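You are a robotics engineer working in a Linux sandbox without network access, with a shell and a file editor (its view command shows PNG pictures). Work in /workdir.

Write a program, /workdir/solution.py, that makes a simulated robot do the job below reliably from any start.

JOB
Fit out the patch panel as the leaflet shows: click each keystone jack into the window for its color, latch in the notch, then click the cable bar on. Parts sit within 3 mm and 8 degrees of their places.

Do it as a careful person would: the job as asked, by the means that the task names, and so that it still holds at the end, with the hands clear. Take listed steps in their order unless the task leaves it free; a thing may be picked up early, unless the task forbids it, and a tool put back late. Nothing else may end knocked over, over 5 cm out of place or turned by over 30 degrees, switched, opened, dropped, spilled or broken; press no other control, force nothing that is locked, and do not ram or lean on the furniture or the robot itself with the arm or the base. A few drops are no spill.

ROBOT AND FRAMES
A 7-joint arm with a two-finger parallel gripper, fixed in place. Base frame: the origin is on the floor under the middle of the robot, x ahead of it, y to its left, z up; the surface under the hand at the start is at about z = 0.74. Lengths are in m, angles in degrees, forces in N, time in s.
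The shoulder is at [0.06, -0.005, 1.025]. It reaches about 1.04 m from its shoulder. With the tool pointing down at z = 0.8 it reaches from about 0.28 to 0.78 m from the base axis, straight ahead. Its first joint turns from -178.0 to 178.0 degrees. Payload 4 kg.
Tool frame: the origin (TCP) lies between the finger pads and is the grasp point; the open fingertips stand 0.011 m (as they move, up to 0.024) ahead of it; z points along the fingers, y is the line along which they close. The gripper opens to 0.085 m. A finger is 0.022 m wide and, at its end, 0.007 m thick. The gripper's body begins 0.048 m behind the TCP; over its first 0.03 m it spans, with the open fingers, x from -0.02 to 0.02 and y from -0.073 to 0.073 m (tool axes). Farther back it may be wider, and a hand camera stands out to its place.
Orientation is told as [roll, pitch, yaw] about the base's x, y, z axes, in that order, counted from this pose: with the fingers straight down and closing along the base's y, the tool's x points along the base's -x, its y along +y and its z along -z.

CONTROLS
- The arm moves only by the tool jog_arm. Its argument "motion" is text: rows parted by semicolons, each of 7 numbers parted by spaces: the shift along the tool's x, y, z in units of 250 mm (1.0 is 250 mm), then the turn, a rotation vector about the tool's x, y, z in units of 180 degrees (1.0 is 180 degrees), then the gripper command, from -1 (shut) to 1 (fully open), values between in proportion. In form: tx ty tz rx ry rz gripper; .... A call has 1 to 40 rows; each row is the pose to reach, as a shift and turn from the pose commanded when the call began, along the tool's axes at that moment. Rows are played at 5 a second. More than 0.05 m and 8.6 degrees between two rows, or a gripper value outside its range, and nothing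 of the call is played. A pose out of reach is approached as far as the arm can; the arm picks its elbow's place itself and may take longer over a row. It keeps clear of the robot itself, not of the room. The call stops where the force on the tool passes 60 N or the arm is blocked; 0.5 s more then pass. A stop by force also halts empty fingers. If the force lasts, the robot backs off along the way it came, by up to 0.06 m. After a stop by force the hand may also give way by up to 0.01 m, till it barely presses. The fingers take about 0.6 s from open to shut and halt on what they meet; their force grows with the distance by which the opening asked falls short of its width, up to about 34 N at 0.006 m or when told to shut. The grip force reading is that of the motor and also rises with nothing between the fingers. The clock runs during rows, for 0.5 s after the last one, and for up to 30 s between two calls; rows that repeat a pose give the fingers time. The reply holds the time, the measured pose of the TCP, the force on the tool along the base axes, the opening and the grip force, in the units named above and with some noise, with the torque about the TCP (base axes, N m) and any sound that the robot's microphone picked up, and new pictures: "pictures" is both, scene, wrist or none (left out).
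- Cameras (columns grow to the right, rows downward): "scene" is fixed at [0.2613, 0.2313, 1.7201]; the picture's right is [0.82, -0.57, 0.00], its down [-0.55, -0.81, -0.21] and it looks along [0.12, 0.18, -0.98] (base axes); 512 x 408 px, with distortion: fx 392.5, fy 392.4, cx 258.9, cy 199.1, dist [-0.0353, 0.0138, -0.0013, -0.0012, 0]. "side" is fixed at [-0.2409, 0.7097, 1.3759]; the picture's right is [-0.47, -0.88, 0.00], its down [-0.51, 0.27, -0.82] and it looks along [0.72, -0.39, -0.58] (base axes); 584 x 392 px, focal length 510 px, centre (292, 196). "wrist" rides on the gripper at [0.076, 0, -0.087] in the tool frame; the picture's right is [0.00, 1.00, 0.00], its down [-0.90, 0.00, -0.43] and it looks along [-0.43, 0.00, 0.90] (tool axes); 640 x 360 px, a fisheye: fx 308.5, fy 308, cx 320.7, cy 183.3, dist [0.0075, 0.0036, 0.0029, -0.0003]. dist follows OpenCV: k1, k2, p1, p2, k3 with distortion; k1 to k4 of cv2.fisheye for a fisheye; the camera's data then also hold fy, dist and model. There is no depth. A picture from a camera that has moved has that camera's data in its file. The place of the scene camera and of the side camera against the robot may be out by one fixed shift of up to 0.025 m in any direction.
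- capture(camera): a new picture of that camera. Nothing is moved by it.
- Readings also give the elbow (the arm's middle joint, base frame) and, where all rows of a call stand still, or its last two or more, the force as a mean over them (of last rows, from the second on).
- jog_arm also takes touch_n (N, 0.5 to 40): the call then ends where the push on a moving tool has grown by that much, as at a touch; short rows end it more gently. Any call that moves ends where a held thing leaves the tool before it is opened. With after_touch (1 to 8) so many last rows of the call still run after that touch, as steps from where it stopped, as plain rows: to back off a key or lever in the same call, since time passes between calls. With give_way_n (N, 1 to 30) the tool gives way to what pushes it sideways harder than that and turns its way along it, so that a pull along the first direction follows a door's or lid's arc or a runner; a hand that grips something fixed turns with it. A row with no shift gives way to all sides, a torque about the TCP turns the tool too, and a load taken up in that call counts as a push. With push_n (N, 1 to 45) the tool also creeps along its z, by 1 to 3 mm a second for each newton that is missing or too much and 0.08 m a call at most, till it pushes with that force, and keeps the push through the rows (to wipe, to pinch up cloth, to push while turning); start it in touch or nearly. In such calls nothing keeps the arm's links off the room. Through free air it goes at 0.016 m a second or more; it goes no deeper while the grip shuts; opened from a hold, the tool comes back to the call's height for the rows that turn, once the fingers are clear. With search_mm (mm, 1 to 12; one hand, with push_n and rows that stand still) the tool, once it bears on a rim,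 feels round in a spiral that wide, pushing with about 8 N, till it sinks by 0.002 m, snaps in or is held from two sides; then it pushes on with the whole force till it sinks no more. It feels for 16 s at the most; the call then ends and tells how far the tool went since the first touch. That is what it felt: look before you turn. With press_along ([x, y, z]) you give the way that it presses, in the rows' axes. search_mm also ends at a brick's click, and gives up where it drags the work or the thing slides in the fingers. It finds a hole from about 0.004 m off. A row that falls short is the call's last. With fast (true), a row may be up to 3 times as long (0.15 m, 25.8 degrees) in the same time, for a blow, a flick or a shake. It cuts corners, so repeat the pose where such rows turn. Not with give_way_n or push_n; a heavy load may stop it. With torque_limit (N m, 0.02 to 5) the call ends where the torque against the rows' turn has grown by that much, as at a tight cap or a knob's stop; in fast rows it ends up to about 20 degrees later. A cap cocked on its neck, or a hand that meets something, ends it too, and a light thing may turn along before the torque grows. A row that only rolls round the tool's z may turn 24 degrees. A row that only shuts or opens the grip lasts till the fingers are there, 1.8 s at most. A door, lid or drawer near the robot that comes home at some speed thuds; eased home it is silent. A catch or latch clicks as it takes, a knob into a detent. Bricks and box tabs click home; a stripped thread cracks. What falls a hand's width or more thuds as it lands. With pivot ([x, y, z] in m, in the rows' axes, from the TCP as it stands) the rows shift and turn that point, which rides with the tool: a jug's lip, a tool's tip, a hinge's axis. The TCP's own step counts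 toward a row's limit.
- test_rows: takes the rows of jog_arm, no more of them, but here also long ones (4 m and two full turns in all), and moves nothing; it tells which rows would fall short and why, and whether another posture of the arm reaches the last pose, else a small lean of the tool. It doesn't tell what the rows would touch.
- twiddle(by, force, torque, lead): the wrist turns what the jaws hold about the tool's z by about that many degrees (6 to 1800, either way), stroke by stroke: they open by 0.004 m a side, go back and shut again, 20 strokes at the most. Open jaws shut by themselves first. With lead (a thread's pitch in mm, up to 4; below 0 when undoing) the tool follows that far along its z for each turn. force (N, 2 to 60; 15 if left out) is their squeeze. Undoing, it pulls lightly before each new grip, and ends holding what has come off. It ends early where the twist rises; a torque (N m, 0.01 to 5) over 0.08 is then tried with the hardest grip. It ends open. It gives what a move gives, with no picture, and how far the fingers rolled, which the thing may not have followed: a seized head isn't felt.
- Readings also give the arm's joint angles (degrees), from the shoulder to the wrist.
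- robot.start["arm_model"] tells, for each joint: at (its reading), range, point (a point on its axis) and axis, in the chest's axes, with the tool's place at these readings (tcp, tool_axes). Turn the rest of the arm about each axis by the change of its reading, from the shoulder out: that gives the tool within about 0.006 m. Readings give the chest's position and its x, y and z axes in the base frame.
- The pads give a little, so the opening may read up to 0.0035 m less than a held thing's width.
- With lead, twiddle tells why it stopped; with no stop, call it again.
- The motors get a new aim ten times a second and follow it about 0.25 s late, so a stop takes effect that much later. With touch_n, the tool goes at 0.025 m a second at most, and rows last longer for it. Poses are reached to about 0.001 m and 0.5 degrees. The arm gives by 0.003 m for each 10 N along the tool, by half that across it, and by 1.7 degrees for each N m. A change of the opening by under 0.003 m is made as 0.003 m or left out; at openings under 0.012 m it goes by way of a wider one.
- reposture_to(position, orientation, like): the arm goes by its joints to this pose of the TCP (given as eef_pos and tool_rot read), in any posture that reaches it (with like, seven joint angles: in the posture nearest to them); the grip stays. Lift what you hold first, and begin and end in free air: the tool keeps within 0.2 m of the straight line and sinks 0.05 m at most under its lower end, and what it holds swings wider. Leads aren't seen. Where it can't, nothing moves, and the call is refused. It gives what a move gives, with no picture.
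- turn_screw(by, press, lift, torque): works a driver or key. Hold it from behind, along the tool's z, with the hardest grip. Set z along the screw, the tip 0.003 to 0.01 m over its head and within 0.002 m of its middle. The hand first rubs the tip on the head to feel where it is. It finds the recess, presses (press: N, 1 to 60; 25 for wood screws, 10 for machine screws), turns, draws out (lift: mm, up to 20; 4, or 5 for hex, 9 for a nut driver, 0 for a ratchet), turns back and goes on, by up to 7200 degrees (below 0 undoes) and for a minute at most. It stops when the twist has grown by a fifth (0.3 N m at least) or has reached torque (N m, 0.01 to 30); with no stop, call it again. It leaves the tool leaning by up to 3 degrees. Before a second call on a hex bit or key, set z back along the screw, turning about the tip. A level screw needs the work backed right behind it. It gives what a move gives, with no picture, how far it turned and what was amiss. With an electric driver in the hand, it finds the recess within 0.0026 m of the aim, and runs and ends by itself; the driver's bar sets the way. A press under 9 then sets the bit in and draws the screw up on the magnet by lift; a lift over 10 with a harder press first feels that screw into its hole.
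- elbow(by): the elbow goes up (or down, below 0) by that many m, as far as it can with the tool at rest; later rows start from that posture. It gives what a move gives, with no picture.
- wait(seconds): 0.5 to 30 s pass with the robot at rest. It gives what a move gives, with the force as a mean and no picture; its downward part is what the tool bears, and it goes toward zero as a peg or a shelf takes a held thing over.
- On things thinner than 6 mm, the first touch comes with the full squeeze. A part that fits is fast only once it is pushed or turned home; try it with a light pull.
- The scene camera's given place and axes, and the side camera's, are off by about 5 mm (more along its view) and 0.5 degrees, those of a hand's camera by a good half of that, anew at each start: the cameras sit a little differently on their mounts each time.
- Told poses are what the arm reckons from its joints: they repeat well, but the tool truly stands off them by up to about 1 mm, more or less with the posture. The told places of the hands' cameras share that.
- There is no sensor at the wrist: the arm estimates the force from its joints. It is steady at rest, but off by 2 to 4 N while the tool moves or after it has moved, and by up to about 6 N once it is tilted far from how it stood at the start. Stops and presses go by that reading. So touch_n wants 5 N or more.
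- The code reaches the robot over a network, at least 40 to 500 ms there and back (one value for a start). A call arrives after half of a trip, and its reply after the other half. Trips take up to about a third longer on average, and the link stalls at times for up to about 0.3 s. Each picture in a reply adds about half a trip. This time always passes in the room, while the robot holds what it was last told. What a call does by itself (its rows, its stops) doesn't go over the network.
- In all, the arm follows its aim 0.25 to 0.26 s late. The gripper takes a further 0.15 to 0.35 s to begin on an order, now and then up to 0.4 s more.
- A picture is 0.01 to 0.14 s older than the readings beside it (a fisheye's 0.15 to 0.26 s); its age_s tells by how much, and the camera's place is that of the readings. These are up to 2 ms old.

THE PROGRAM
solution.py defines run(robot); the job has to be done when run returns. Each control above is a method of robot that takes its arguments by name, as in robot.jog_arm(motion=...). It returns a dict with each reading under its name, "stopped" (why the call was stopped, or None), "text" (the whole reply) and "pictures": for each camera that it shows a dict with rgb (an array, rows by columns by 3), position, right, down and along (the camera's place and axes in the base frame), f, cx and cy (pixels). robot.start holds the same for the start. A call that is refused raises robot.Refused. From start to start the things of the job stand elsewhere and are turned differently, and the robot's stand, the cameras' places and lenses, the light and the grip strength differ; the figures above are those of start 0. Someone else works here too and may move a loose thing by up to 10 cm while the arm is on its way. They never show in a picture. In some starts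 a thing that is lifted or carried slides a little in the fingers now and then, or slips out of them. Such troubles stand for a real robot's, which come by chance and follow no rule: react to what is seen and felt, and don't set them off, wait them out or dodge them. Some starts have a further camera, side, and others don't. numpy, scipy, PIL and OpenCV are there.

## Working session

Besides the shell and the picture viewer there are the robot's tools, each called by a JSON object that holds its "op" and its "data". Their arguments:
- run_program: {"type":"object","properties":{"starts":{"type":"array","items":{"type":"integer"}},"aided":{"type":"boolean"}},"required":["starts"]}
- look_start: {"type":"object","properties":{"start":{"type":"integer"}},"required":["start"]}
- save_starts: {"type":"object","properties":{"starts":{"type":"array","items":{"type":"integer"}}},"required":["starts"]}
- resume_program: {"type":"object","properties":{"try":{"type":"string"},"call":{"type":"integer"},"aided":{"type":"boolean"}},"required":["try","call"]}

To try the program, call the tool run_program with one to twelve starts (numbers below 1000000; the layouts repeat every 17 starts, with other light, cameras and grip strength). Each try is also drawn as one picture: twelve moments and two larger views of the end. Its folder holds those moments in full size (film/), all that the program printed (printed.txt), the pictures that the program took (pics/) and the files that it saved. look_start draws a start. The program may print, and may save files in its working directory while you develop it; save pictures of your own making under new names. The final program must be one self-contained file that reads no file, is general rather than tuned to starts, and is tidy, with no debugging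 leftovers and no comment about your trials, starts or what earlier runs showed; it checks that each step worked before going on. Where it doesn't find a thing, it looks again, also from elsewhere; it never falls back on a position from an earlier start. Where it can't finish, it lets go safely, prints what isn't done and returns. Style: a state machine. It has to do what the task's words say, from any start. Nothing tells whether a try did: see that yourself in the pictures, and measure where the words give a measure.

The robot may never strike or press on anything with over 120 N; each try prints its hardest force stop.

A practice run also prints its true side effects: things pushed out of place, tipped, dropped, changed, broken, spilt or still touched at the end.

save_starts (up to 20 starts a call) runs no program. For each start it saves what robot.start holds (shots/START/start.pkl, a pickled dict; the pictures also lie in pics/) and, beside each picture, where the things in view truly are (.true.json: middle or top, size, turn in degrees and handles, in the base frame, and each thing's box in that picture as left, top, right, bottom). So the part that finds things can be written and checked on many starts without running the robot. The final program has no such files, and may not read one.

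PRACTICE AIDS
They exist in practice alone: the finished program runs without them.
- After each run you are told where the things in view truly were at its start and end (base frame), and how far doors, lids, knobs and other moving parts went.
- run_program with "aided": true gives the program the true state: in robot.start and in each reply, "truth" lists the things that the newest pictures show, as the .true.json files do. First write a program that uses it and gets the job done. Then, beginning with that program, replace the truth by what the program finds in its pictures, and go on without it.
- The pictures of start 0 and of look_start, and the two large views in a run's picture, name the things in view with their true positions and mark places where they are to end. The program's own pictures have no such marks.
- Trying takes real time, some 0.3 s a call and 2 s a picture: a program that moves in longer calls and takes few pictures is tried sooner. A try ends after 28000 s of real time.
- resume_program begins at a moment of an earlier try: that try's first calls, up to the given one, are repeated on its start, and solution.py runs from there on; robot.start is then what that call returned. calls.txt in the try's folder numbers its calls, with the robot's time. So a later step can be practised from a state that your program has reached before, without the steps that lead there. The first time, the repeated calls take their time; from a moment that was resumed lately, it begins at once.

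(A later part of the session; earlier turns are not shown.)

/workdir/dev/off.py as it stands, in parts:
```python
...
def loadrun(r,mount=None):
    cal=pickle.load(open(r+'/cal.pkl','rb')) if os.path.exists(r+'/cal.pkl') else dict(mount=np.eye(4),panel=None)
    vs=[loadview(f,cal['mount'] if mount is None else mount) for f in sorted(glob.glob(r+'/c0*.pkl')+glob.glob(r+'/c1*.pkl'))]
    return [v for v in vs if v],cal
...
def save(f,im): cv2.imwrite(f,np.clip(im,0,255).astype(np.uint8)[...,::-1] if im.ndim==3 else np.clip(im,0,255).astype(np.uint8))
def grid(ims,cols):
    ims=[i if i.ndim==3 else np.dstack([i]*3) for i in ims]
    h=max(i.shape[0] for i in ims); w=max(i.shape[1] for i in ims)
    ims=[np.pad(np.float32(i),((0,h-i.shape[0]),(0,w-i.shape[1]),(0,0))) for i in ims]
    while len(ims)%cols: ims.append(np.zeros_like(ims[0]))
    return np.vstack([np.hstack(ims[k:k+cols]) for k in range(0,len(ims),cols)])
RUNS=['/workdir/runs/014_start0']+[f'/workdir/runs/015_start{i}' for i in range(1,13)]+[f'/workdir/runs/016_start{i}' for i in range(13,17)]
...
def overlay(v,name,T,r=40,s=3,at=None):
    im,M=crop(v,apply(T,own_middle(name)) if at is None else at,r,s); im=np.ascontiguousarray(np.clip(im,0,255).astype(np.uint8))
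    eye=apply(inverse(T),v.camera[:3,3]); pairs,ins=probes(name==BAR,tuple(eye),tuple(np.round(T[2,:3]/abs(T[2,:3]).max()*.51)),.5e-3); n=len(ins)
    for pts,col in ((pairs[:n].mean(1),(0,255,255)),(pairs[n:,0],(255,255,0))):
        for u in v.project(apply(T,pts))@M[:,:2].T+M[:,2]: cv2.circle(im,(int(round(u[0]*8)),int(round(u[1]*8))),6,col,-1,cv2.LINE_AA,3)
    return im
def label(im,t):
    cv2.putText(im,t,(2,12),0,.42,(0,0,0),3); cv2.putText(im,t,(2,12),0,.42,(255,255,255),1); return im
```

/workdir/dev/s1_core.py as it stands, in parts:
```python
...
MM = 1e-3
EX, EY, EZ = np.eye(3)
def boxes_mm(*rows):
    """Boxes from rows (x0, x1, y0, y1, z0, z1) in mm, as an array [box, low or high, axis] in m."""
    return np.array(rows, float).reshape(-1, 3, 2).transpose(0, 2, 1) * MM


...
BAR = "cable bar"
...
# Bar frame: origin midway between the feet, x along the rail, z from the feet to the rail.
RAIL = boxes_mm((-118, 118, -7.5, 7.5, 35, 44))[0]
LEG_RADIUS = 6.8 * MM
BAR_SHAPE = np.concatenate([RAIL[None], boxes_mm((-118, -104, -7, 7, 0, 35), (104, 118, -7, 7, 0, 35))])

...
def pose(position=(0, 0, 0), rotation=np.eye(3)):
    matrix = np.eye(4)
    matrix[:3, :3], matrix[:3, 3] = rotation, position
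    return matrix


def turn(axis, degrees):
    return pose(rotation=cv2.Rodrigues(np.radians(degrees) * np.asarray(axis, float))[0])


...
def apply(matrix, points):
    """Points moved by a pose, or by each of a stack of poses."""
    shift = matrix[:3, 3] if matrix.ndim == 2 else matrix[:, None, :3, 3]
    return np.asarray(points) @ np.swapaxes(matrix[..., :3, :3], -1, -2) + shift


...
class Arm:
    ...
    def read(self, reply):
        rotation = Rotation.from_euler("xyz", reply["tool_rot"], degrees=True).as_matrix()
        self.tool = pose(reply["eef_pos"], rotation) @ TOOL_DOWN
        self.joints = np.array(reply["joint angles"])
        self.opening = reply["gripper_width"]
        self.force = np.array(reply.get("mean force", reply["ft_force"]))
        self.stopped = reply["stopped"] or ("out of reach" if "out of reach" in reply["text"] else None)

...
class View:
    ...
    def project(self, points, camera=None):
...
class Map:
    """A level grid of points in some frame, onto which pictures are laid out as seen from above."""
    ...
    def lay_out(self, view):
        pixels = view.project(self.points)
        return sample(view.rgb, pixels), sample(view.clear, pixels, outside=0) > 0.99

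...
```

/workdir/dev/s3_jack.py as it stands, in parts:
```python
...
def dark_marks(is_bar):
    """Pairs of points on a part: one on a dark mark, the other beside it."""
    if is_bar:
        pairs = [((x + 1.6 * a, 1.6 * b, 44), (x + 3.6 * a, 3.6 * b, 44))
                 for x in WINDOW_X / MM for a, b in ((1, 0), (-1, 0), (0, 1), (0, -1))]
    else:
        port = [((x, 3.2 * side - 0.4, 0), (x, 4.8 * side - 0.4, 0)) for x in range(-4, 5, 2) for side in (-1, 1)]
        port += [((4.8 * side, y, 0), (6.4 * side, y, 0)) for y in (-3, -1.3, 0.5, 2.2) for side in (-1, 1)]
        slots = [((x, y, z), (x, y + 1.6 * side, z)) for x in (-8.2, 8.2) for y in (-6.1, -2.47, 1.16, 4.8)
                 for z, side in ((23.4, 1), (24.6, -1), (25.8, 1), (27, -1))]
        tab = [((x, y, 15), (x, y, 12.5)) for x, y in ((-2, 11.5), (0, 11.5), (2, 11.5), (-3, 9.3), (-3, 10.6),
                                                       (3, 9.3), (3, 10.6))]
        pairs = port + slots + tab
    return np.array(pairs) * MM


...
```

```bash
cd /workdir; cat dev/s4_bar.py dev/s5_bench.py
```

```text
BAR_SPREAD = np.array([1.5 * MM, 1.2 * MM, 1.2 * MM, 0.08, 0.008, 0.008])


def fit_bar(evidence, rough_poses, floor):
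    """The score and pose of the bar at rest, grown from rough poses that may also be rolled."""
    pivot, outline = pose(RAIL.mean(0)), surface_points(BAR_SHAPE, 16 * MM)

    def height(poses):
        points = apply(poses, outline)
        return (points[..., 2] - floor(points)).min(-1)

    def resting(poses):
        return -0.06 * np.maximum(np.abs(height(poses)) / MM - 0.7, 0)

    guesses = [rough @ pivot @ turn(EX, roll) @ inverse(pivot) @ pose((0, 0, 0.02)) @ turn(axis, pitch) @ pose((0, 0, -0.02))
               for rough in rough_poses for roll in (-24, -12, 0, 12, 24) for pitch in (-2, 0, 2)
               for axis in [rough[:3, :3].T @ np.cross(EZ, rough[:3, 0])]]
    guesses = [shifted(guess, -EZ * height(guess)) for guess in guesses]
    guesses = [(evidence.score(guess[None], COARSE)[0], guess) for guess in guesses]
    return evidence.narrow(guesses, BAR_SPREAD, (14, 8, 4, 1), resting)[0]


# ---------------------------------------------------------------------------------------------
# Surveying the table
# ---------------------------------------------------------------------------------------------

def board_chroma(views, panel):
    grid = Map(panel, (-0.29, 0.29), (-0.13, 0.1), BOARD_TOP, 5 * MM)
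    return np.median(chroma(np.concatenate([rgb[seen] for rgb, seen in map(grid.lay_out, views)])), axis=0)


def overhead(views, bench, names, z=-3 * MM, with_bar=True):
    """A map of the table at a height, and for each colour how much the views show of it there.

    Only what stands out from its surroundings counts as white; so do the bar and the leaflet's edges.
    """
    grid = Map(bench.panel, (-0.48, 0.48), (-0.24, 0.36), z, 2 * MM)
    sums, weights = np.zeros((2, len(names), *grid.points.shape[:2]))
    for view in views:
        rgb, seen = grid.lay_out(view)
        rays = unit(grid.points - view.camera[:3, 3])
        weight = cv2.erode(np.float32(seen), np.ones((7, 7))) * ramp(-rays[..., 2], 0.4, 0.8)
        tint = chroma(blur(rgb, 0.7)) - bench.chroma

        def beside(boxes, frame):
            return ray_miss(boxes, apply(inverse(frame), view.camera[:3, 3]), rays @ frame[:3, :3]) > 3 * MM

        if with_bar and BAR in bench.parts:
            weight *= beside(BAR_SHAPE, bench.parts[BAR])
        for i, name in enumerate(names):
            layer = likeness(name, tint)
            if name == "white":
                usual = cv2.medianBlur(np.uint8(rgb), 29)
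                odd = ramp(np.linalg.norm(rgb - usual, axis=-1) / (usual.mean(-1) + 20), 0.1, 0.35)
                layer = layer * odd * beside(PANEL, bench.panel)
            sums[i] += weight * layer
            weights[i] += weight
    return grid, dict(zip(names, sums / (weights + 0.15)))


def spot_bar(views, bench):
    """Rough poses that the bar may have: lying on its side, standing, or on its back."""
    def lying(x, y):
        shape = rectangle(x, y, 0.118, 0.006) | rectangle(np.abs(x) - PIN_X, y + 0.022, 0.007, 0.018)
        return [patch(shape) - patch(rectangle(x, y + 0.012, 0.135, 0.034) & ~shape)]

    def straight_rail(x, y):
        rail = rectangle(x, y, 0.118, 0.0075)
        return [patch(rail) - patch(rectangle(x, y, 0.14, 0.02) & ~rail)]

    found = []
    for height, stencil, span, roll in ((7.5 * MM, lying, 360, -90), (39.5 * MM, straight_rail, 180, 0),
                                        (4.5 * MM, straight_rail, 180, 180)):
        grid, layers = overhead(views, bench, ["white"], BOARD_TOP + height + 4 * MM, with_bar=False)
        layer, kept = layers["white"] * ~bench.on_leaflet(grid.points), []
        for _, place in grid.match([layer], stencil, 0.146, np.arange(0, span, 2)):
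            if len(kept) < 2 and all(turn_between(place, other) > 8 for other in kept):
                kept.append(place)
        found += [shifted(place, -4 * MM * EZ) @ turn(EX, roll) @ pose(-RAIL.mean(0)) for place in kept]
    return found


def spot_leaflet(views, bench):
    """The middle of the leaflet's foot behind the board, with x along it, or None."""
    def stencil(x, y):
        foot = rectangle(x, y, LEAFLET_WIDTH / 2, 0.003)
        return [patch(foot) - patch(rectangle(x, y + 0.016, LEAFLET_WIDTH / 2, 0.01))
                - 0.2 * patch(rectangle(x, y, LEAFLET_WIDTH / 2 + 0.04, 0.003) & ~foot)]

    grid, layers = overhead(views, bench, ["white"], TABLE_TOP + 2 * MM, with_bar=False)
    behind = grid.local[..., 1] > BOARD[0, 1, 1] + 0.015
    score, foot = grid.match([layers["white"] * behind], stencil, 0.26, np.arange(-40, 41, 1.5))[0]
    return foot if score > 0.22 else None


def spot_jacks(views, bench, names):
    """For each name, the places where the views show a patch of that colour, likeliest first."""
    grid, layers = overhead(views, bench, names)
    free = ~bench.on_leaflet(grid.points) * ramp(grid.local[..., 1], -0.24, -0.19)
    places = {}
    for name, layer in layers.items():
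        blob = blur(layer * free, 3) - 0.6 * blur(layer * free, 10)
        peaks = np.argwhere((blob == cv2.dilate(blob, np.ones((15, 15)))) & (blob > (0.07 if name == "white" else 0.15)))
        places[name] = [grid.points[row, column] for row, column in sorted(peaks, key=lambda at: -blob[tuple(at)])]
        DEBUG[name]=sorted([round(float(blob[tuple(at)]),2) for at in peaks])[::-1]
    return places
DEBUG={}


# ---------------------------------------------------------------------------------------------
# Room to move
# ---------------------------------------------------------------------------------------------

@functools.lru_cache(maxsize=None)
def skin(name):
    return surface_points(shape_of(name), 5 * MM)


@functools.lru_cache(maxsize=None)
def hand_outline(opening_mm):
    """The hand's boxes, its body's grown for safety, and their corners."""
    boxes = np.concatenate([finger_boxes(opening_mm), grown(HAND_BODY, 4 * MM)])
    return boxes, surface_points(boxes, 1.0)


class Bench:
    """What is known of the work place, and how much room it leaves to the hand."""

    def __init__(self, panel):
        self.panel = panel
        self.chroma = None
        self.leaflet = None
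        self.parts = {}
        self.glimpsed = {}
        rim = surface_points(boxes_mm((-300, 300, -140, 110, -12, -11)), 6 * MM)
        rim = rim[box_distance(BOARD, rim * (1, 1, 0) + EZ * BOARD[0, :, 2].mean()) > -MM]
        panel_skin = surface_points(PANEL, 5 * MM)
        self.fixed = np.concatenate([rim[rim[:, 2] > -11.5 * MM], panel_skin[panel_skin[:, 2] > -6 * MM]])

    def local(self, points):
        return apply(inverse(self.panel), points)

    def floor(self, points):
        """The height of the board or the table under points."""
        flat = self.local(points)[..., :2]
        on_board = ((flat > BOARD[0, 0, :2]) & (flat < BOARD[0, 1, :2])).all(-1)
        return self.panel[2, 3] + np.where(on_board, BOARD_TOP, TABLE_TOP)

    def place_of(self, name):
        return apply(self.parts[name], own_middle(name)) if name in self.parts else self.glimpsed.get(name)

    def loose_points(self, without=None):
        """Points on the parts; a jack that was only glimpsed counts as a ball round its place."""
        ball = unit(surface_points(boxes_mm((-1, 1, -1, 1, -1, 1)), 0.4 * MM)) * (18 * MM, 18 * MM, 13 * MM)
        clouds = [apply(part, skin(name)) for name, part in self.parts.items() if name != without]
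        clouds += [place + ball for name, place in self.glimpsed.items() if name != without and name not in self.parts]
        return np.concatenate(clouds + [np.zeros((0, 3))])

    def on_leaflet(self, points):
        if self.leaflet is None:
            return np.zeros(points.shape[:-1], bool)
        local = apply(inverse(self.leaflet), points)
        return (np.abs(local[..., 0]) < LEAFLET_WIDTH / 2 + 0.06) & (local[..., 1] > -0.009)

    def obstacles(self, without=None):
        """Points on all that the hand might hit. Until the leaflet is found, all room behind the board counts as taken."""
        foot, half = self.leaflet, LEAFLET_WIDTH / 2 + 0.03
        if foot is None:
            foot, half = self.panel @ pose((0, BOARD[0, 1, 1] + 0.04, TABLE_TOP)), 0.5
        x, z = np.meshgrid(np.arange(-half, half, 0.015), np.arange(0, 0.29, 0.013))
        wall = np.stack([x, 0.5 * z - 0.008, z], -1).reshape(-1, 3)
        return np.concatenate([apply(self.panel, self.fixed), apply(foot, wall), self.loose_points(without)])

    def room(self, tools, opening, without=None, held=None):
        """The least gap of the hand at the tool poses, and of the part `without` if held in it at that pose."""
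        boxes, corners = hand_outline(round(opening / MM))
        if held is not None:
            corners = np.concatenate([corners, apply(held, skin(without))])
        points, least = self.obstacles(without), 0.1
        for tool in tools:
            outer = apply(tool, corners)
            least = min(least, (outer[:, 2] - self.floor(outer)).min())
            near = points[points[:, 2] > outer[:, 2].min() - 0.03]
            near = apply(inverse(tool), near)
            near = near[(np.abs(near[:, :2]) < 0.15).all(1)]
            if len(near):
                least = min(least, box_distance(boxes, near).min())
                if held is not None:
                    least = min(least, box_distance(shape_of(without), apply(inverse(held), near)).min())
        return least

    def hidden(self, eye, points, without=None, margin=1.5 * MM):
        """Which points other parts hide from `eye`, or nearly so."""
        covered = np.zeros(len(points), bool)
        for name, part in self.parts.items():
            if name != without:
                local = apply(inverse(part), points)
                covered |= blocked(grown(shape_of(name), margin), local, apply(inverse(part), eye) - local)
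        return covered

    def route(self, start, goal, opening, last_joint, name=None, held=None):
        """A way from start to goal, raised as far as it takes to pass over everything."""
        for lift in (0, 0.015, 0.04, 0.07, 0.11, 0.16):
            level = min(start[2, 3], goal[2, 3]) + lift
            up, over = (shifted(end, EZ * max(level - end[2, 3], 0)) for end in (start, goal))
            across = sweep(up, over, last_joint)
            if self.room(across, opening, name, held) > (12 * MM if lift else 20 * MM):
                break
        return (straight(start, up) if up[2, 3] > start[2, 3] else []) + across + straight(over, goal)

    def viewpoints(self, tool, eye, target, distance, count, slant, opening=FULL_OPENING, without=None):
        """Tool poses from which the hand's camera sees the target from different sides, in a handy order."""
        tools = np.array([turn(EZ, bearing) @ turn(EY, lean) @ turn(EZ, twist - bearing) @ TOOL_DOWN
                          for lean, bearings in ((0, 1), (14, 8), (28, 8))
                          for bearing in np.arange(bearings) * 45 for twist in range(0, 360, 20)])
        sight = (tools @ eye)[:, :3, 2]
        tools[:, :3, 3] = target - sight * distance - (tools @ eye)[:, :3, 3]
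        cost = 2 * strain(tools) + np.abs(angle_between(sight, -EZ) - slant) / 40
        cost += np.abs(posture(tools)[3] - posture(tool)[3]) / 500
        chosen, apart = [], np.ones((2, len(tools)))
        while len(chosen) < count and np.isfinite(cost).any():
            best = np.argmin(cost - 1.6 * apart[0] - 0.5 * apart[1])
            cost[best] = np.inf
            covered = self.hidden((tools[best] @ eye)[:3, 3], target[None], without)[0]
            if not covered and self.room(tools[best][None], opening) > 12 * MM:
                chosen.append(tools[best])
                apart = np.minimum(apart, [angle_between(sight, sight[best]) / 55, turn_between(tools[best], tools) / 90])
        chosen.sort(key=lambda view: posture(view)[3])
        nearer_first = not chosen or abs(posture(chosen[0])[3] - posture(tool)[3]) < abs(posture(chosen[-1])[3] - posture(tool)[3])
        return chosen if nearer_first else chosen[::-1]
```

```bash
cd /workdir; cat dev/collect.py dev/rec.py dev/off.py; cat /tmp/t2.py
```

```text
def run(robot):
    robot=Recorder(robot); arm=Arm(robot)
    eye=inverse(arm.tool)@View(robot.start['pictures']['wrist']).told
    mount=np.eye(4)
    def go(goal):
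        path=bench.route(arm.aim,goal,arm.opening,arm.joints[6])
        ok=arm.play(path+[goal]); arm.resync()
        if not ok: print('short',np.round(posture(goal),2),strain(goal))
    def snap(tag):
        robot.tag=tag
        return View(robot.capture(camera='wrist')['pictures']['wrist'],mount,arm.tool,arm.opening)
    def look(target,dist,count,slant,tag,without=None):
        out=[]
        for t in bench.viewpoints(arm.aim,eye,target,dist,count,slant,without=without):
            go(t); out.append(snap(tag))
        return out
    rough=find_board(View(robot.start['pictures']['scene']))
    bench=Bench(rough)
    v=look(rough[:3,3],0.33,1,5,'over')
    panel=find_panel(v[0],rough); panel,_,a=fit_panel(v,panel); print('first',panel[:3,3],a)
    bench.panel=panel
    for x in (-0.22,0.22): v+=look(apply(panel,(x,0,0)),0.33,1,5,'survey')
    for x in (0.06,-0.06): v+=look(apply(panel,(x,0,0)),0.21,3,30,'cal')
    panel,mount,a=fit_panel(v,panel,True,reaches=(8,6,4,2.5,2)); print('cal',panel[:3,3],np.degrees(np.arctan2(panel[1,0],panel[0,0])),mount[:3,3],np.degrees(rotation_vector(mount)),a)
    bench.panel=panel
    _pickle.dump(dict(panel=panel,mount=mount),open('cal.pkl','wb'))
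    robot.tag='scene'; robot.capture(camera='scene')
    T=dict(robot.truth); print(T['patch panel'])
    _pickle.dump(T,open('truth.pkl','wb'))
    for c in COLOURS:
        if c+' keystone' in T: bench.glimpsed[c]=np.array(T[c+' keystone']['centre'])
    b=T[BAR]; B=pose(b['centre'])@turn(EZ,b['yaw'])@pose((0,0,-.022)); bench.parts[BAR]=B
    for c in bench.glimpsed:
        look(bench.glimpsed[c],0.165,3,35,c,c)
    for x in (0,-.09,.09):
        look(apply(B,(x,0,.022)),0.2,1 if x==0 else 2,25,'bar',BAR)
    arm.nudge((0,0,.1))


import pickle as _pickle, time as _time
class Recorder:
    def __init__(s, robot):
        s._r=robot; s.start=robot.start; s.Refused=robot.Refused; s.n=0; s.last=robot.start; s.tag=''; s.truth={}
    def __getattr__(s,k):
        f=getattr(s._r,k)
        def g(**kw):
            r=f(**kw); s.n+=1
            if k=='capture':
                for t in r.get('truth',[]): s.truth[t['name']]=t
                d=dict(r); d['arm']={a:b for a,b in s.last.items() if a!='pictures'}; d['tag']=s.tag
                _pickle.dump(d,open('c%04d.pkl'%s.n,'wb'))
            elif k!='test_rows':
                s.last=r
                if r['stopped'] or 'out of reach' in r['text']: print('   [%d] STOP'%s.n,r['stopped'],[l for l in r['text'].split('\n') if 'reach' in l],r['eef_pos'],r['joint angles'])
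            return r
        return g
import pickle,glob,os,sys,time
for _f in ('s1_core','s2_panel','s3_jack','s4_bar','s5_bench'):
    if os.path.exists(f'/workdir/dev/{_f}.py'): exec(open(f'/workdir/dev/{_f}.py').read())
np.set_printoptions(precision=4,suppress=True,linewidth=160)
def loadview(f,mount=np.eye(4)):
    d=pickle.load(open(f,'rb')); a=d['arm']
    if 'wrist' not in d['pictures']: return None
    T=pose(a['eef_pos'],Rotation.from_euler('xyz',a['tool_rot'],degrees=True).as_matrix())@TOOL_DOWN
    v=View(d['pictures']['wrist'],mount,T,a['gripper_width']); v.tag=d.get('tag'); v.file=f; v.truth={t['name']:t for t in d.get('truth',[])}; v.arm=a
    return v
def loadrun(r,mount=None):
    cal=pickle.load(open(r+'/cal.pkl','rb')) if os.path.exists(r+'/cal.pkl') else dict(mount=np.eye(4),panel=None)
    vs=[loadview(f,cal['mount'] if mount is None else mount) for f in sorted(glob.glob(r+'/c0*.pkl')+glob.glob(r+'/c1*.pkl'))]
    return [v for v in vs if v],cal
def yaw(T): return np.degrees(np.arctan2(T[1,0],T[0,0]))
def save(f,im): cv2.imwrite(f,np.clip(im,0,255).astype(np.uint8)[...,::-1] if im.ndim==3 else np.clip(im,0,255).astype(np.uint8))
def grid(ims,cols):
    ims=[i if i.ndim==3 else np.dstack([i]*3) for i in ims]
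    h=max(i.shape[0] for i in ims); w=max(i.shape[1] for i in ims)
    ims=[np.pad(np.float32(i),((0,h-i.shape[0]),(0,w-i.shape[1]),(0,0))) for i in ims]
    while len(ims)%cols: ims.append(np.zeros_like(ims[0]))
    return np.vstack([np.hstack(ims[k:k+cols]) for k in range(0,len(ims),cols)])
RUNS=['/workdir/runs/014_start0']+[f'/workdir/runs/015_start{i}' for i in range(1,13)]+[f'/workdir/runs/016_start{i}' for i in range(13,17)]
def crop(v,p,r=48,s=2):
    u=v.project(p); M=np.array([[s,0,r*s-u[0]*s],[0,s,r*s-u[1]*s]],float)
    return cv2.warpAffine(v.rgb,M,(2*r*s,2*r*s),flags=cv2.INTER_CUBIC) if s!=1 else cv2.warpAffine(v.rgb,M,(2*r,2*r)),M
def boardchroma(vs,P):
    g=Map(P,(-.29,.29),(-.13,.1),BOARD_TOP,.005); bs=[]
    for v in vs[:3]:
        rgb,seen=g.lay_out(v); bs.append(np.median(chroma(rgb[seen]),0))
    return np.median(bs,0)
def overlay(v,name,T,r=40,s=3,at=None):
    im,M=crop(v,apply(T,own_middle(name)) if at is None else at,r,s); im=np.ascontiguousarray(np.clip(im,0,255).astype(np.uint8))
    eye=apply(inverse(T),v.camera[:3,3]); pairs,ins=probes(name==BAR,tuple(eye),tuple(np.round(T[2,:3]/abs(T[2,:3]).max()*.51)),.5e-3); n=len(ins)
    for pts,col in ((pairs[:n].mean(1),(0,255,255)),(pairs[n:,0],(255,255,0))):
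        for u in v.project(apply(T,pts))@M[:,:2].T+M[:,2]: cv2.circle(im,(int(round(u[0]*8)),int(round(u[1]*8))),6,col,-1,cv2.LINE_AA,3)
    return im
def label(im,t):
    cv2.putText(im,t,(2,12),0,.42,(0,0,0),3); cv2.putText(im,t,(2,12),0,.42,(255,255,255),1); return im
exec(open('/workdir/dev/off.py').read())
from multiprocessing import Pool
cv2.setNumThreads(1)
def one(k):
    o=[str(k)]
    vs,cal=loadrun(RUNS[k]); P=cal['panel']; b=Bench(P); sv=[v for v in vs if v.tag in('over','survey','cal')]
    T=pickle.load(open(RUNS[k]+'/truth.pkl','rb'))
    b.chroma=board_chroma(sv,P)
    f=f'/tmp/rough{k}.pkl'
    if not os.path.exists(f): b.leaflet=spot_leaflet(sv,b); pickle.dump(spot_bar(sv,b),open(f,'wb'))
    rough=pickle.load(open(f,'rb')); t0=time.time()
    ev=Evidence(BAR,sv,b,P[:3,3]); s,B=fit_bar(ev,rough,b.floor); tb=T[BAR]; off=P[:3,3]-T['patch panel']['centre']
    def rep(s,B): return '%.2f %s tilt %.1f yaw %.1f'%(s,np.round((apply(B,(0,0,.022))-tb['centre']-off)*1e3,1),angle_between(B[:3,2],EZ)-tb['tilt'],(yaw(B)-tb['yaw']+90)%180-90)
    o.append('%d'%tb['tilt']); o.append(rep(s,B))
    w=[v for v in vs if v.tag=='bar']; s,B=fit_bar(Evidence(BAR,w,b,P[:3,3]),[B],b.floor); o.append(rep(s,B))
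    return ' | '.join(o)+' %.1f'%(time.time()-t0),B
if __name__=='__main__':
    R=Pool(2).map(one,range(17)); pickle.dump([r[1] for r in R],open('/tmp/bf.pkl','wb'))
    for r in R: print(r[0])
```

View /workdir/start0/pics/000_scene.png

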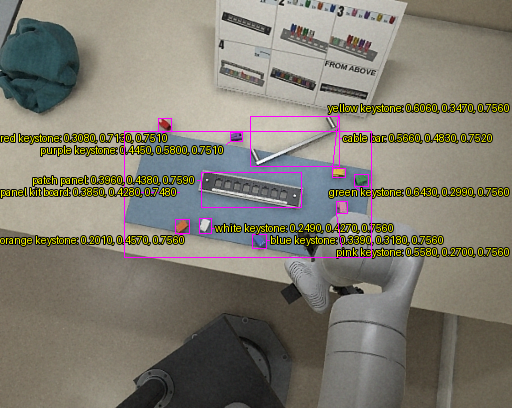

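View /workdir/start0/pics/000_wrist.png

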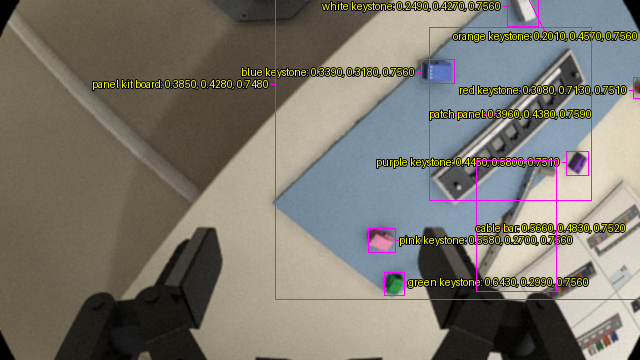

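```bash
cd /workdir; ls runs; ls runs/015_start4 | head -80; python -c "
import pickle
T=pickle.load(open('runs/015_start4/truth.pkl','rb'))
for k,v in T.items(): print(k,v)
"; python /tmp/t2.py
```

```text
002_start2
003_start0
004_start0
005_start0
006_start0
007_start0
008_start0
009_start0
010_start0
011_start0
012_start0
013_start0
014_start0
015_start1
015_start10
015_start11
015_start12
015_start2
015_start3
015_start4
015_start5
015_start6
015_start7
015_start8
015_start9
016_start13
016_start14
016_start15
016_start16
c0002.pkl
c0004.pkl
c0006.pkl
c0008.pkl
c0010.pkl
c0012.pkl
c0014.pkl
c0016.pkl
c0018.pkl
c0019.pkl
c0021.pkl
c0023.pkl
c0025.pkl
c0027.pkl
c0029.pkl
c0031.pkl
c0033.pkl
c0035.pkl
c0037.pkl
c0039.pkl
c0041.pkl
c0043.pkl
c0045.pkl
c0047.pkl
c0049.pkl
c0051.pkl
c0053.pkl
c0055.pkl
c0057.pkl
c0059.pkl
c0061.pkl
c0063.pkl
c0065.pkl
c0067.pkl
c0069.pkl
c0071.pkl
c0073.pkl
c0075.pkl
c0077.pkl
cal.pkl
calls.txt
film
film.png
pics
printed.txt
solution.py
truth.pkl
blue keystone {'name': 'blue keystone', 'centre': [0.347, 0.235, 0.756], 'size': [0.017, 0.021, 0.029], 'yaw': -50.0, 'tilt': 90, 'foot_top_z': [0.748, 0.765]}
orange keystone {'name': 'orange keystone', 'centre': [0.197, 0.43, 0.756], 'size': [0.017, 0.021, 0.029], 'yaw': 164.0, 'tilt': 90, 'foot_top_z': [0.748, 0.765]}
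green keystone {'name': 'green keystone', 'centre': [0.607, 0.267, 0.756], 'size': [0.017, 0.021, 0.029], 'yaw': -155.0, 'tilt': 90, 'foot_top_z': [0.748, 0.765]}
white keystone {'name': 'white keystone', 'centre': [0.264, 0.416, 0.756], 'size': [0.017, 0.021, 0.029], 'yaw': 8.0, 'tilt': 90, 'foot_top_z': [0.748, 0.765]}
red keystone {'name': 'red keystone', 'centre': [0.253, 0.631, 0.756], 'size': [0.017, 0.021, 0.029], 'yaw': -31.0, 'tilt': 90, 'foot_top_z': [0.748, 0.765]}
yellow keystone {'name': 'yellow keystone', 'centre': [0.472, 0.292, 0.756], 'size': [0.017, 0.021, 0.029], 'yaw': -132.0, 'tilt': 90, 'foot_top_z': [0.748, 0.765]}
purple keystone {'name': 'purple keystone', 'centre': [0.148, 0.422, 0.756], 'size': [0.017, 0.021, 0.029], 'yaw': -153.0, 'tilt': 90, 'foot_top_z': [0.748, 0.765]}
pink keystone {'name': 'pink keystone', 'centre': [0.528, 0.13, 0.753], 'size': [0.017, 0.021, 0.029], 'yaw': -45.0, 'tilt': 101, 'foot_top_z': [0.74, 0.765]}
cable bar {'name': 'cable bar', 'centre': [0.508, 0.422, 0.753], 'size': [0.24, 0.015, 0.044], 'yaw': 114.0, 'tilt': 96, 'foot_top_z': [0.739, 0.768]}
patch panel {'name': 'patch panel', 'centre': [0.361, 0.403, 0.759], 'size': [0.25, 0.044, 0.023], 'yaw': -45.0, 'tilt': 0, 'foot_top_z': [0.748, 0.771]}
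panel kit board {'name': 'panel kit board', 'centre': [0.35, 0.392, 0.748], 'size': [0.6, 0.25, 0.017], 'yaw': -45.0, 'tilt': 0, 'foot_top_z': [0.74, 0.757]}
panel leaflet {'name': 'panel leaflet', 'centre': [0.668, 0.574, 0.873], 'size': [0.42, 0.193, 0.265], 'yaw': -41.0, 'tilt': 0, 'foot_top_z': [0.74, 1.005]}
0 | 88 | 0.09 [-1.7  1.9  0. ] tilt 0.3 yaw 0.8 | 0.27 [0.5 0.1 0.1] tilt 0.9 yaw 0.3 4.2
1 | 87 | 0.21 [-0.4  0.  -0.5] tilt -1.2 yaw -0.4 | 0.46 [ 0.   0.1 -0.2] tilt -1.8 yaw -0.5 5.3
2 | 0 | 0.27 [-2.8 -3.8  1. ] tilt 6.9 yaw 0.2 | 0.17 [ 1.1 -0.  -0.2] tilt 0.4 yaw 0.2 5.1
3 | 0 | 0.19 [-2.4 -4.2  1.1] tilt 9.4 yaw 0.1 | 0.44 [8.5 8.  2.3] tilt 32.7 yaw 0.2 4.3
4 | 96 | 0.01 [-2.5 -1.   1.3] tilt 0.9 yaw -0.3 | 0.33 [ 0.7 -1.8 -0.9] tilt -6.6 yaw -0.5 6.1
5 | 97 | -0.22 [-2.4 -2.1  0.4] tilt 1.3 yaw -0.7 | 0.44 [ 0.1 -1.5 -1. ] tilt -6.1 yaw -0.3 5.3
6 | 105 | -0.00 [-2.4 -1.7  2. ] tilt 3.8 yaw 0.2 | 0.55 [-0.6 -2.2 -1. ] tilt -2.4 yaw -0.4 4.3
7 | 0 | 0.47 [-5.5  0.   1.2] tilt 11.8 yaw 0.1 | 0.18 [-11.9   0.2   2.7] tilt 34.2 yaw 0.1 4.4
8 | 90 | 0.33 [-0.5 -0.6 -0.3] tilt -0.2 yaw -0.2 | 0.40 [ 0.2  0.2 -0.4] tilt -1.4 yaw 0.0 4.8
9 | 117 | 0.02 [-1.7 -2.4  1.1] tilt 0.4 yaw -0.0 | 0.23 [-0.  -2.5  0.9] tilt -0.1 yaw 0.1 4.8
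10 | 88 | 0.15 [-0.4 -0.8  0.6] tilt -0.5 yaw -0.3 | 0.37 [ 0.4 -0.5  0.6] tilt 0.9 yaw -0.4 5.6
11 | 113 | -0.11 [-3.1 -2.8  1.6] tilt 1.6 yaw 0.1 | 0.27 [-0.9 -2.1 -1.9] tilt -8.4 yaw -0.3 4.5
12 | 0 | 0.30 [-3.6 -3.3  0.3] tilt 8.3 yaw -0.2 | 0.19 [-5.9 -5.7  0.7] tilt 18.8 yaw 0.0 4.1
13 | 98 | 0.42 [ 0.1 -0.6 -0.1] tilt -1.7 yaw 0.3 | 0.43 [ 1.1 -0.1 -2.4] tilt -8.2 yaw 0.4 4.9
14 | 0 | 0.34 [-2.7 -3.5  0.4] tilt 8.2 yaw 0.1 | 0.34 [-8.2 -9.   3.3] tilt 34.7 yaw -0.0 5.0
15 | 98 | 0.19 [-1.7  0.6  0.5] tilt -1.0 yaw -0.1 | 0.58 [ 0.  -0.7 -2.2] tilt -8.1 yaw -0.1 4.8
16 | 97 | 0.01 [-1.7  0.7 -0. ] tilt 0.0 yaw 1.0 | 0.38 [ 0.1  1.2 -2.1] tilt -6.6 yaw 0.5 5.4
```

```bash
cd /workdir; cat > /tmp/t3.py <<'EOF'
exec(open('/workdir/dev/off.py').read())
BF=pickle.load(open('/tmp/bf.pkl','rb'))
ims=[]
for k in (13,14,4):
    vs,cal=loadrun(RUNS[k]); w=[v for v in vs if v.tag=='bar']
    B=BF[k]
    for v,x in zip(w[1:5],(-.1,-.1,.1,.1)):
        c=apply(B,(x,0,.022)); 
        d=[np.linalg.norm(v.project(apply(B,(xx,0,.022)))-v.centre) for xx in (-.1,.1)]
        c=apply(B,((-.1,.1)[np.argmin(d)],0,.022))
        ims.append(label(overlay(v,BAR,B,55,3,c),str(k)))
save('/tmp/o.png',grid(ims,4))
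EOF
python /tmp/t3.py
```

```text
(no output)
```

View /tmp/o.png

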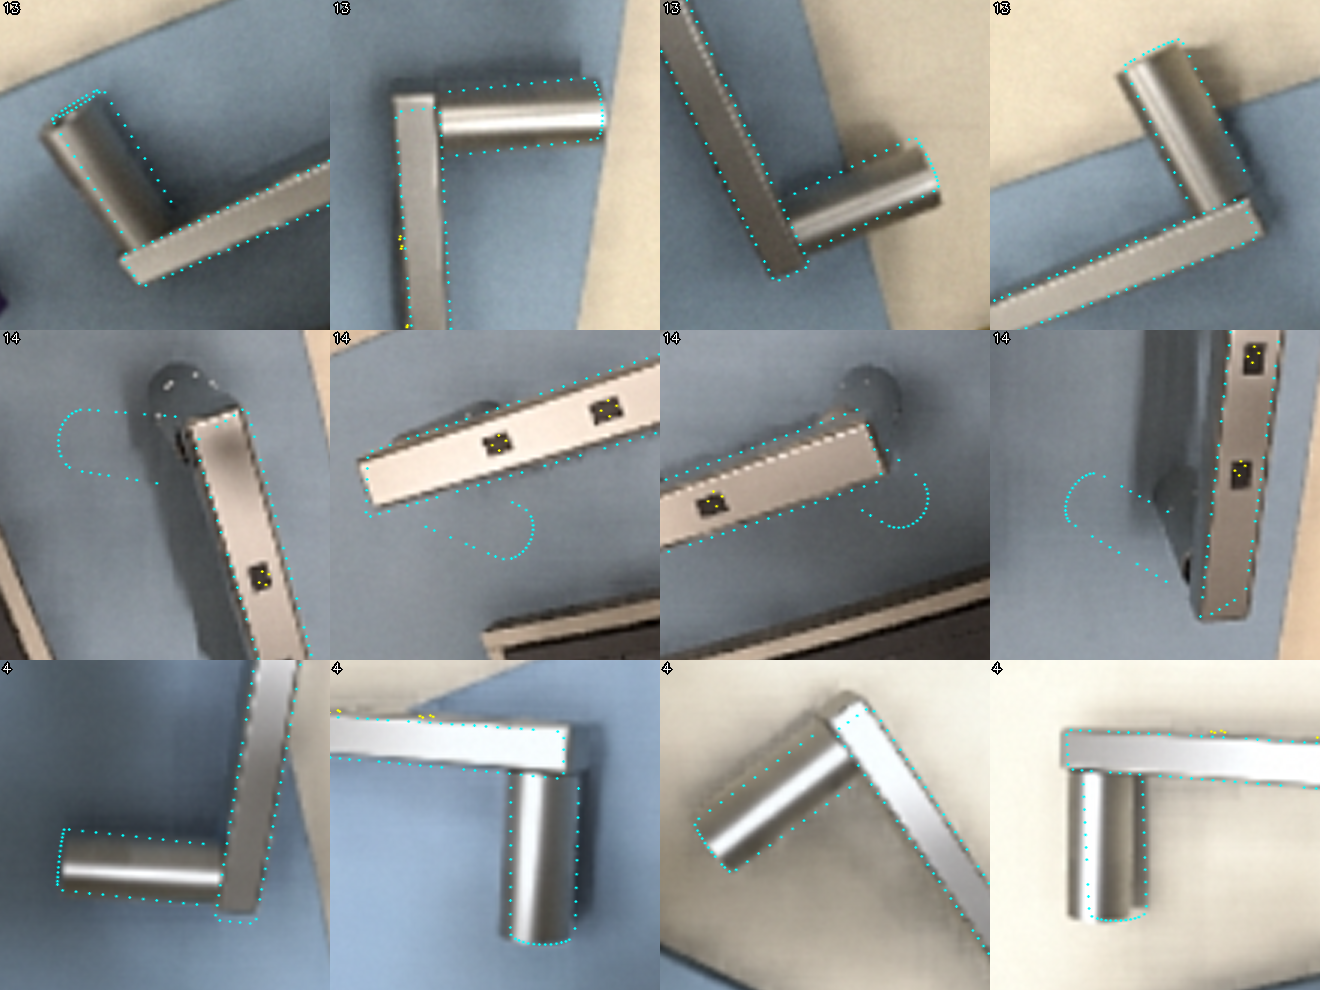

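```bash
cd /workdir; cat > /tmp/t4.py <<'EOF'
exec(open('/workdir/dev/off.py').read())
# rectified strips of the standing rail's top face at several heights
ims=[]
for k in (2,3,7,12,14):
    vs,cal=loadrun(RUNS[k]); P=cal['panel']; w=[v for v in vs if v.tag=='bar']
    T=pickle.load(open(RUNS[k]+'/truth.pkl','rb')); tb=T[BAR]; off=P[:3,3]-T['patch panel']['centre']
    B=pose(tb['centre']+off)@turn(EZ,tb['yaw'])@pose((0,0,-.022))
    print(tb)
    for v in w[:3]:
        g=Map(B,(-.13,.13),(-.014,.014),.044,.0002)
        rgb,seen=g.lay_out(v); rgb=rgb.copy()
        for y in (-6,6): rgb[int((y+14)/.2),::6]=(255,0,0)
        for x in (-118,118): rgb[::4,int((x+130)/.2)]=(255,0,0)
        ims.append(rgb)
save('/tmp/o.png',grid(ims[:9],1))
EOF
python /tmp/t4.py
```

```text
{'name': 'cable bar', 'centre': [0.521, 0.493, 0.77], 'size': [0.24, 0.015, 0.044], 'yaw': -45.0, 'tilt': 0, 'foot_top_z': [0.748, 0.792]}
{'name': 'cable bar', 'centre': [0.309, 0.493, 0.77], 'size': [0.24, 0.015, 0.044], 'yaw': -45.0, 'tilt': 0, 'foot_top_z': [0.748, 0.792]}
{'name': 'cable bar', 'centre': [0.617, 0.18, 0.77], 'size': [0.24, 0.015, 0.044], 'yaw': -90.0, 'tilt': 0, 'foot_top_z': [0.748, 0.792]}
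{'name': 'cable bar', 'centre': [0.38, 0.564, 0.77], 'size': [0.24, 0.015, 0.044], 'yaw': -45.0, 'tilt': 0, 'foot_top_z': [0.748, 0.792]}
{'name': 'cable bar', 'centre': [0.344, 0.599, 0.77], 'size': [0.24, 0.015, 0.044], 'yaw': -45.0, 'tilt': 0, 'foot_top_z': [0.748, 0.792]}
```

View /tmp/o.png

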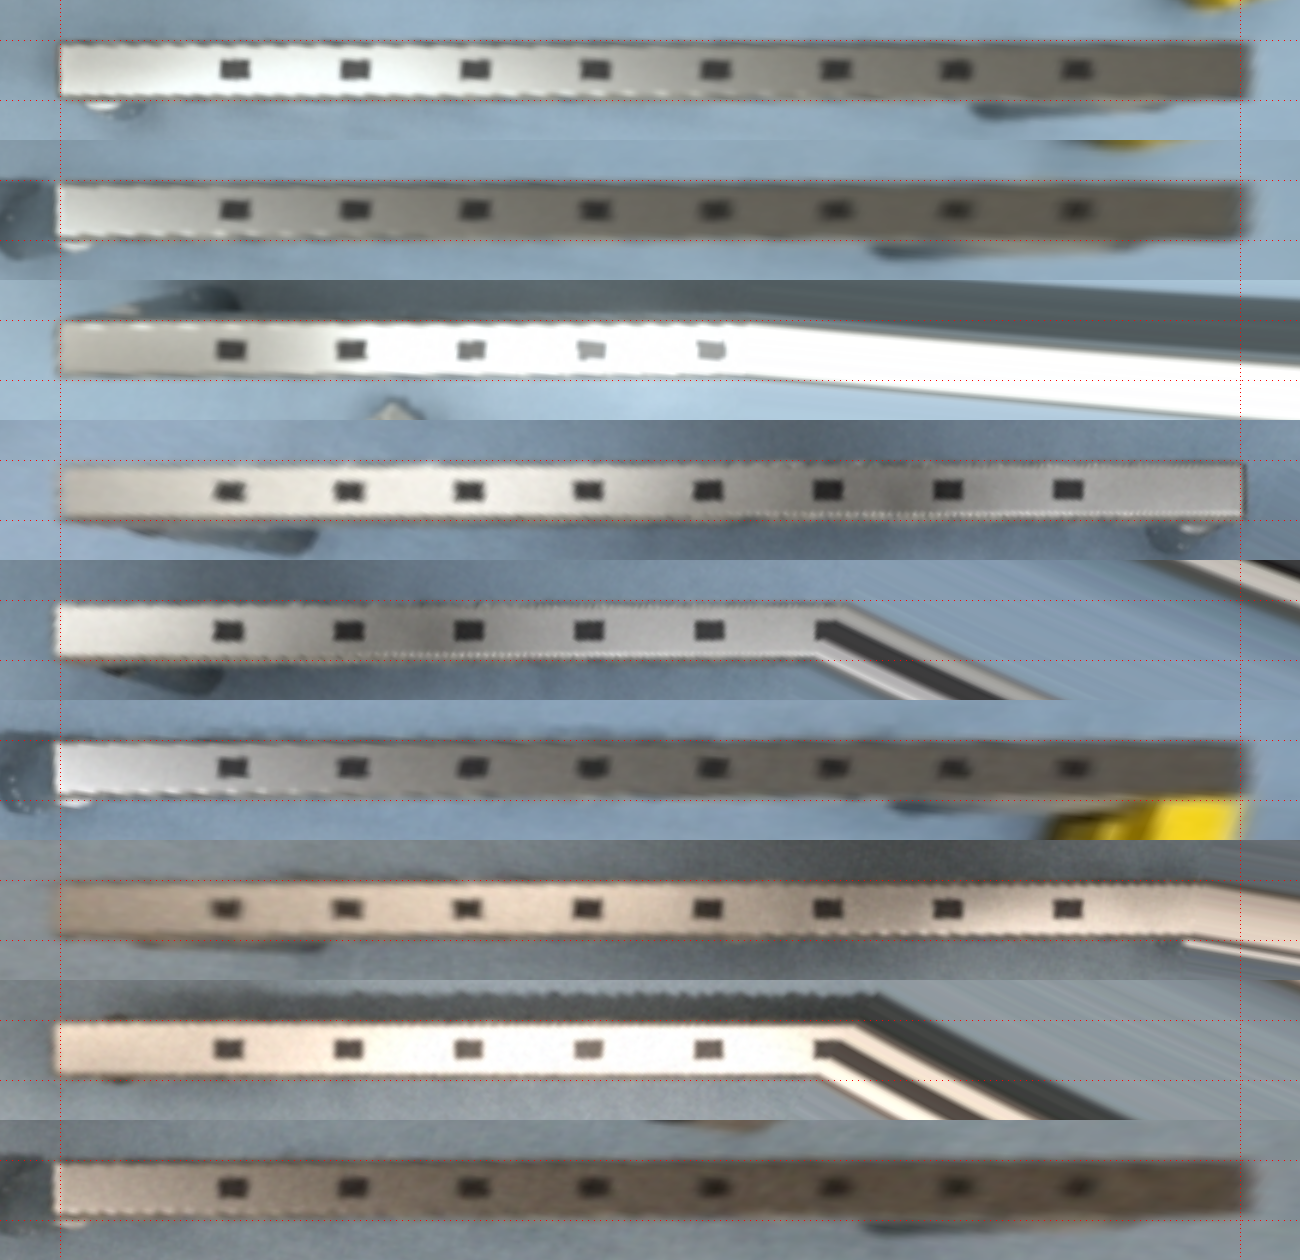

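```bash
cd /workdir; python - <<'EOF'
import re
s=open('dev/s1_core.py').read()
s=s.replace('''RAIL = boxes_mm((-118, 118, -7.5, 7.5, 35, 44))[0]
LEG_RADIUS = 6.8 * MM
BAR_SHAPE = np.concatenate([RAIL[None], boxes_mm((-118, -104, -7, 7, 0, 35), (104, 118, -7, 7, 0, 35))])''',
'''RAIL = boxes_mm((-119, 119, -5.8, 5.8, 35, 44))[0]
LEG_RADIUS = 7.4 * MM
BAR_SHAPE = np.concatenate([RAIL[None], boxes_mm((-118.4, -103.6, -7.4, 7.4, 0, 35), (103.6, 118.4, -7.4, 7.4, 0, 35))])''')
open('dev/s1_core.py','w').write(s)
s=open('dev/s3_jack.py').read()
s=s.replace("((x + 1.6 * a, 1.6 * b, 44), (x + 3.6 * a, 3.6 * b, 44))","((x + 2 * a, 1.1 * b, 44), (x + 4 * a, 3 * b, 44))")
open('dev/s3_jack.py','w').write(s)
EOF
python /tmp/t2.py; python /tmp/t3.py
```

```text
0 | 88 | 0.17 [-1.7  1.8  0.1] tilt -0.3 yaw 0.9 | 0.31 [ 0.4  0.2 -0.4] tilt 0.9 yaw 0.1 4.0
1 | 87 | 0.29 [ 0.4  0.1 -0.3] tilt -0.1 yaw -0.5 | 0.47 [ 0.5  0.1 -0.4] tilt 0.5 yaw -0.6 3.9
2 | 0 | 0.51 [ 0.  -1.   0.1] tilt 0.6 yaw 0.1 | 0.61 [ 0.2 -0.7  0.3] tilt 0.3 yaw 0.1 3.9
3 | 0 | 0.48 [ 0.4 -0.9  0. ] tilt 0.1 yaw 0.0 | 0.59 [ 0.2 -0.2  0.1] tilt 0.1 yaw -0.1 3.9
4 | 96 | 0.11 [-0.7  0.5 -1.2] tilt -4.0 yaw -0.0 | 0.35 [ 0.7 -1.2 -0.6] tilt -4.3 yaw -0.5 4.5
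5 | 97 | -0.17 [-1.9 -0.7 -0.2] tilt -2.5 yaw -0.3 | 0.44 [-0.4 -0.8  0.8] tilt 1.8 yaw -0.2 4.4
6 | 105 | 0.08 [-1.6 -0.6 -0.1] tilt -0.9 yaw -0.1 | 0.64 [-0.  -2.1  0.6] tilt 1.0 yaw -0.2 4.2
7 | 0 | 0.72 [-0.5 -0.1  0.3] tilt 0.5 yaw 0.1 | 0.51 [-0.4  0.4  0.2] tilt 0.2 yaw 0.2 3.5
8 | 90 | 0.42 [-0.3 -0.1 -0.5] tilt -0.2 yaw -0.3 | 0.45 [ 0.5 -0.  -0.3] tilt -1.1 yaw -0.1 4.1
9 | 117 | 0.09 [-0.8 -1.3 -0.2] tilt -1.5 yaw 0.0 | 0.33 [-0.2 -1.1  1. ] tilt 1.6 yaw 0.1 4.5
10 | 88 | 0.23 [ 0.1 -0.5  0.1] tilt 0.3 yaw -0.2 | 0.46 [ 0.5 -0.3 -0.3] tilt 0.4 yaw -0.2 3.9
11 | 113 | -0.05 [-1.5 -2.1  0.5] tilt 0.2 yaw -0.0 | 0.33 [-1.4 -0.6 -1.2] tilt -6.0 yaw -0.3 4.6
12 | 0 | 0.50 [-1.1 -0.9  0.2] tilt 0.2 yaw 0.1 | 0.51 [-0.8 -0.8  0.1] tilt 0.6 yaw 0.2 3.9
13 | 98 | 0.52 [ 0.2 -0.2  0.4] tilt 0.3 yaw 0.3 | 0.51 [ 1.4 -0.2 -0.5] tilt -0.6 yaw 0.4 4.1
14 | 0 | 0.59 [ 0.3 -0.6 -0.2] tilt 0.1 yaw 0.1 | 0.57 [ 0.3 -0.8  0.1] tilt 0.5 yaw 0.1 3.9
15 | 98 | 0.26 [-0.6  0.7 -1.4] tilt -4.7 yaw 0.0 | 0.63 [ 0.  -0.2 -2.2] tilt -7.7 yaw -0.1 4.2
16 | 97 | 0.06 [-1.  -0.7 -1.6] tilt -4.1 yaw 0.7 | 0.41 [-0.3  0.8  0. ] tilt -0.7 yaw 0.4 4.2
```

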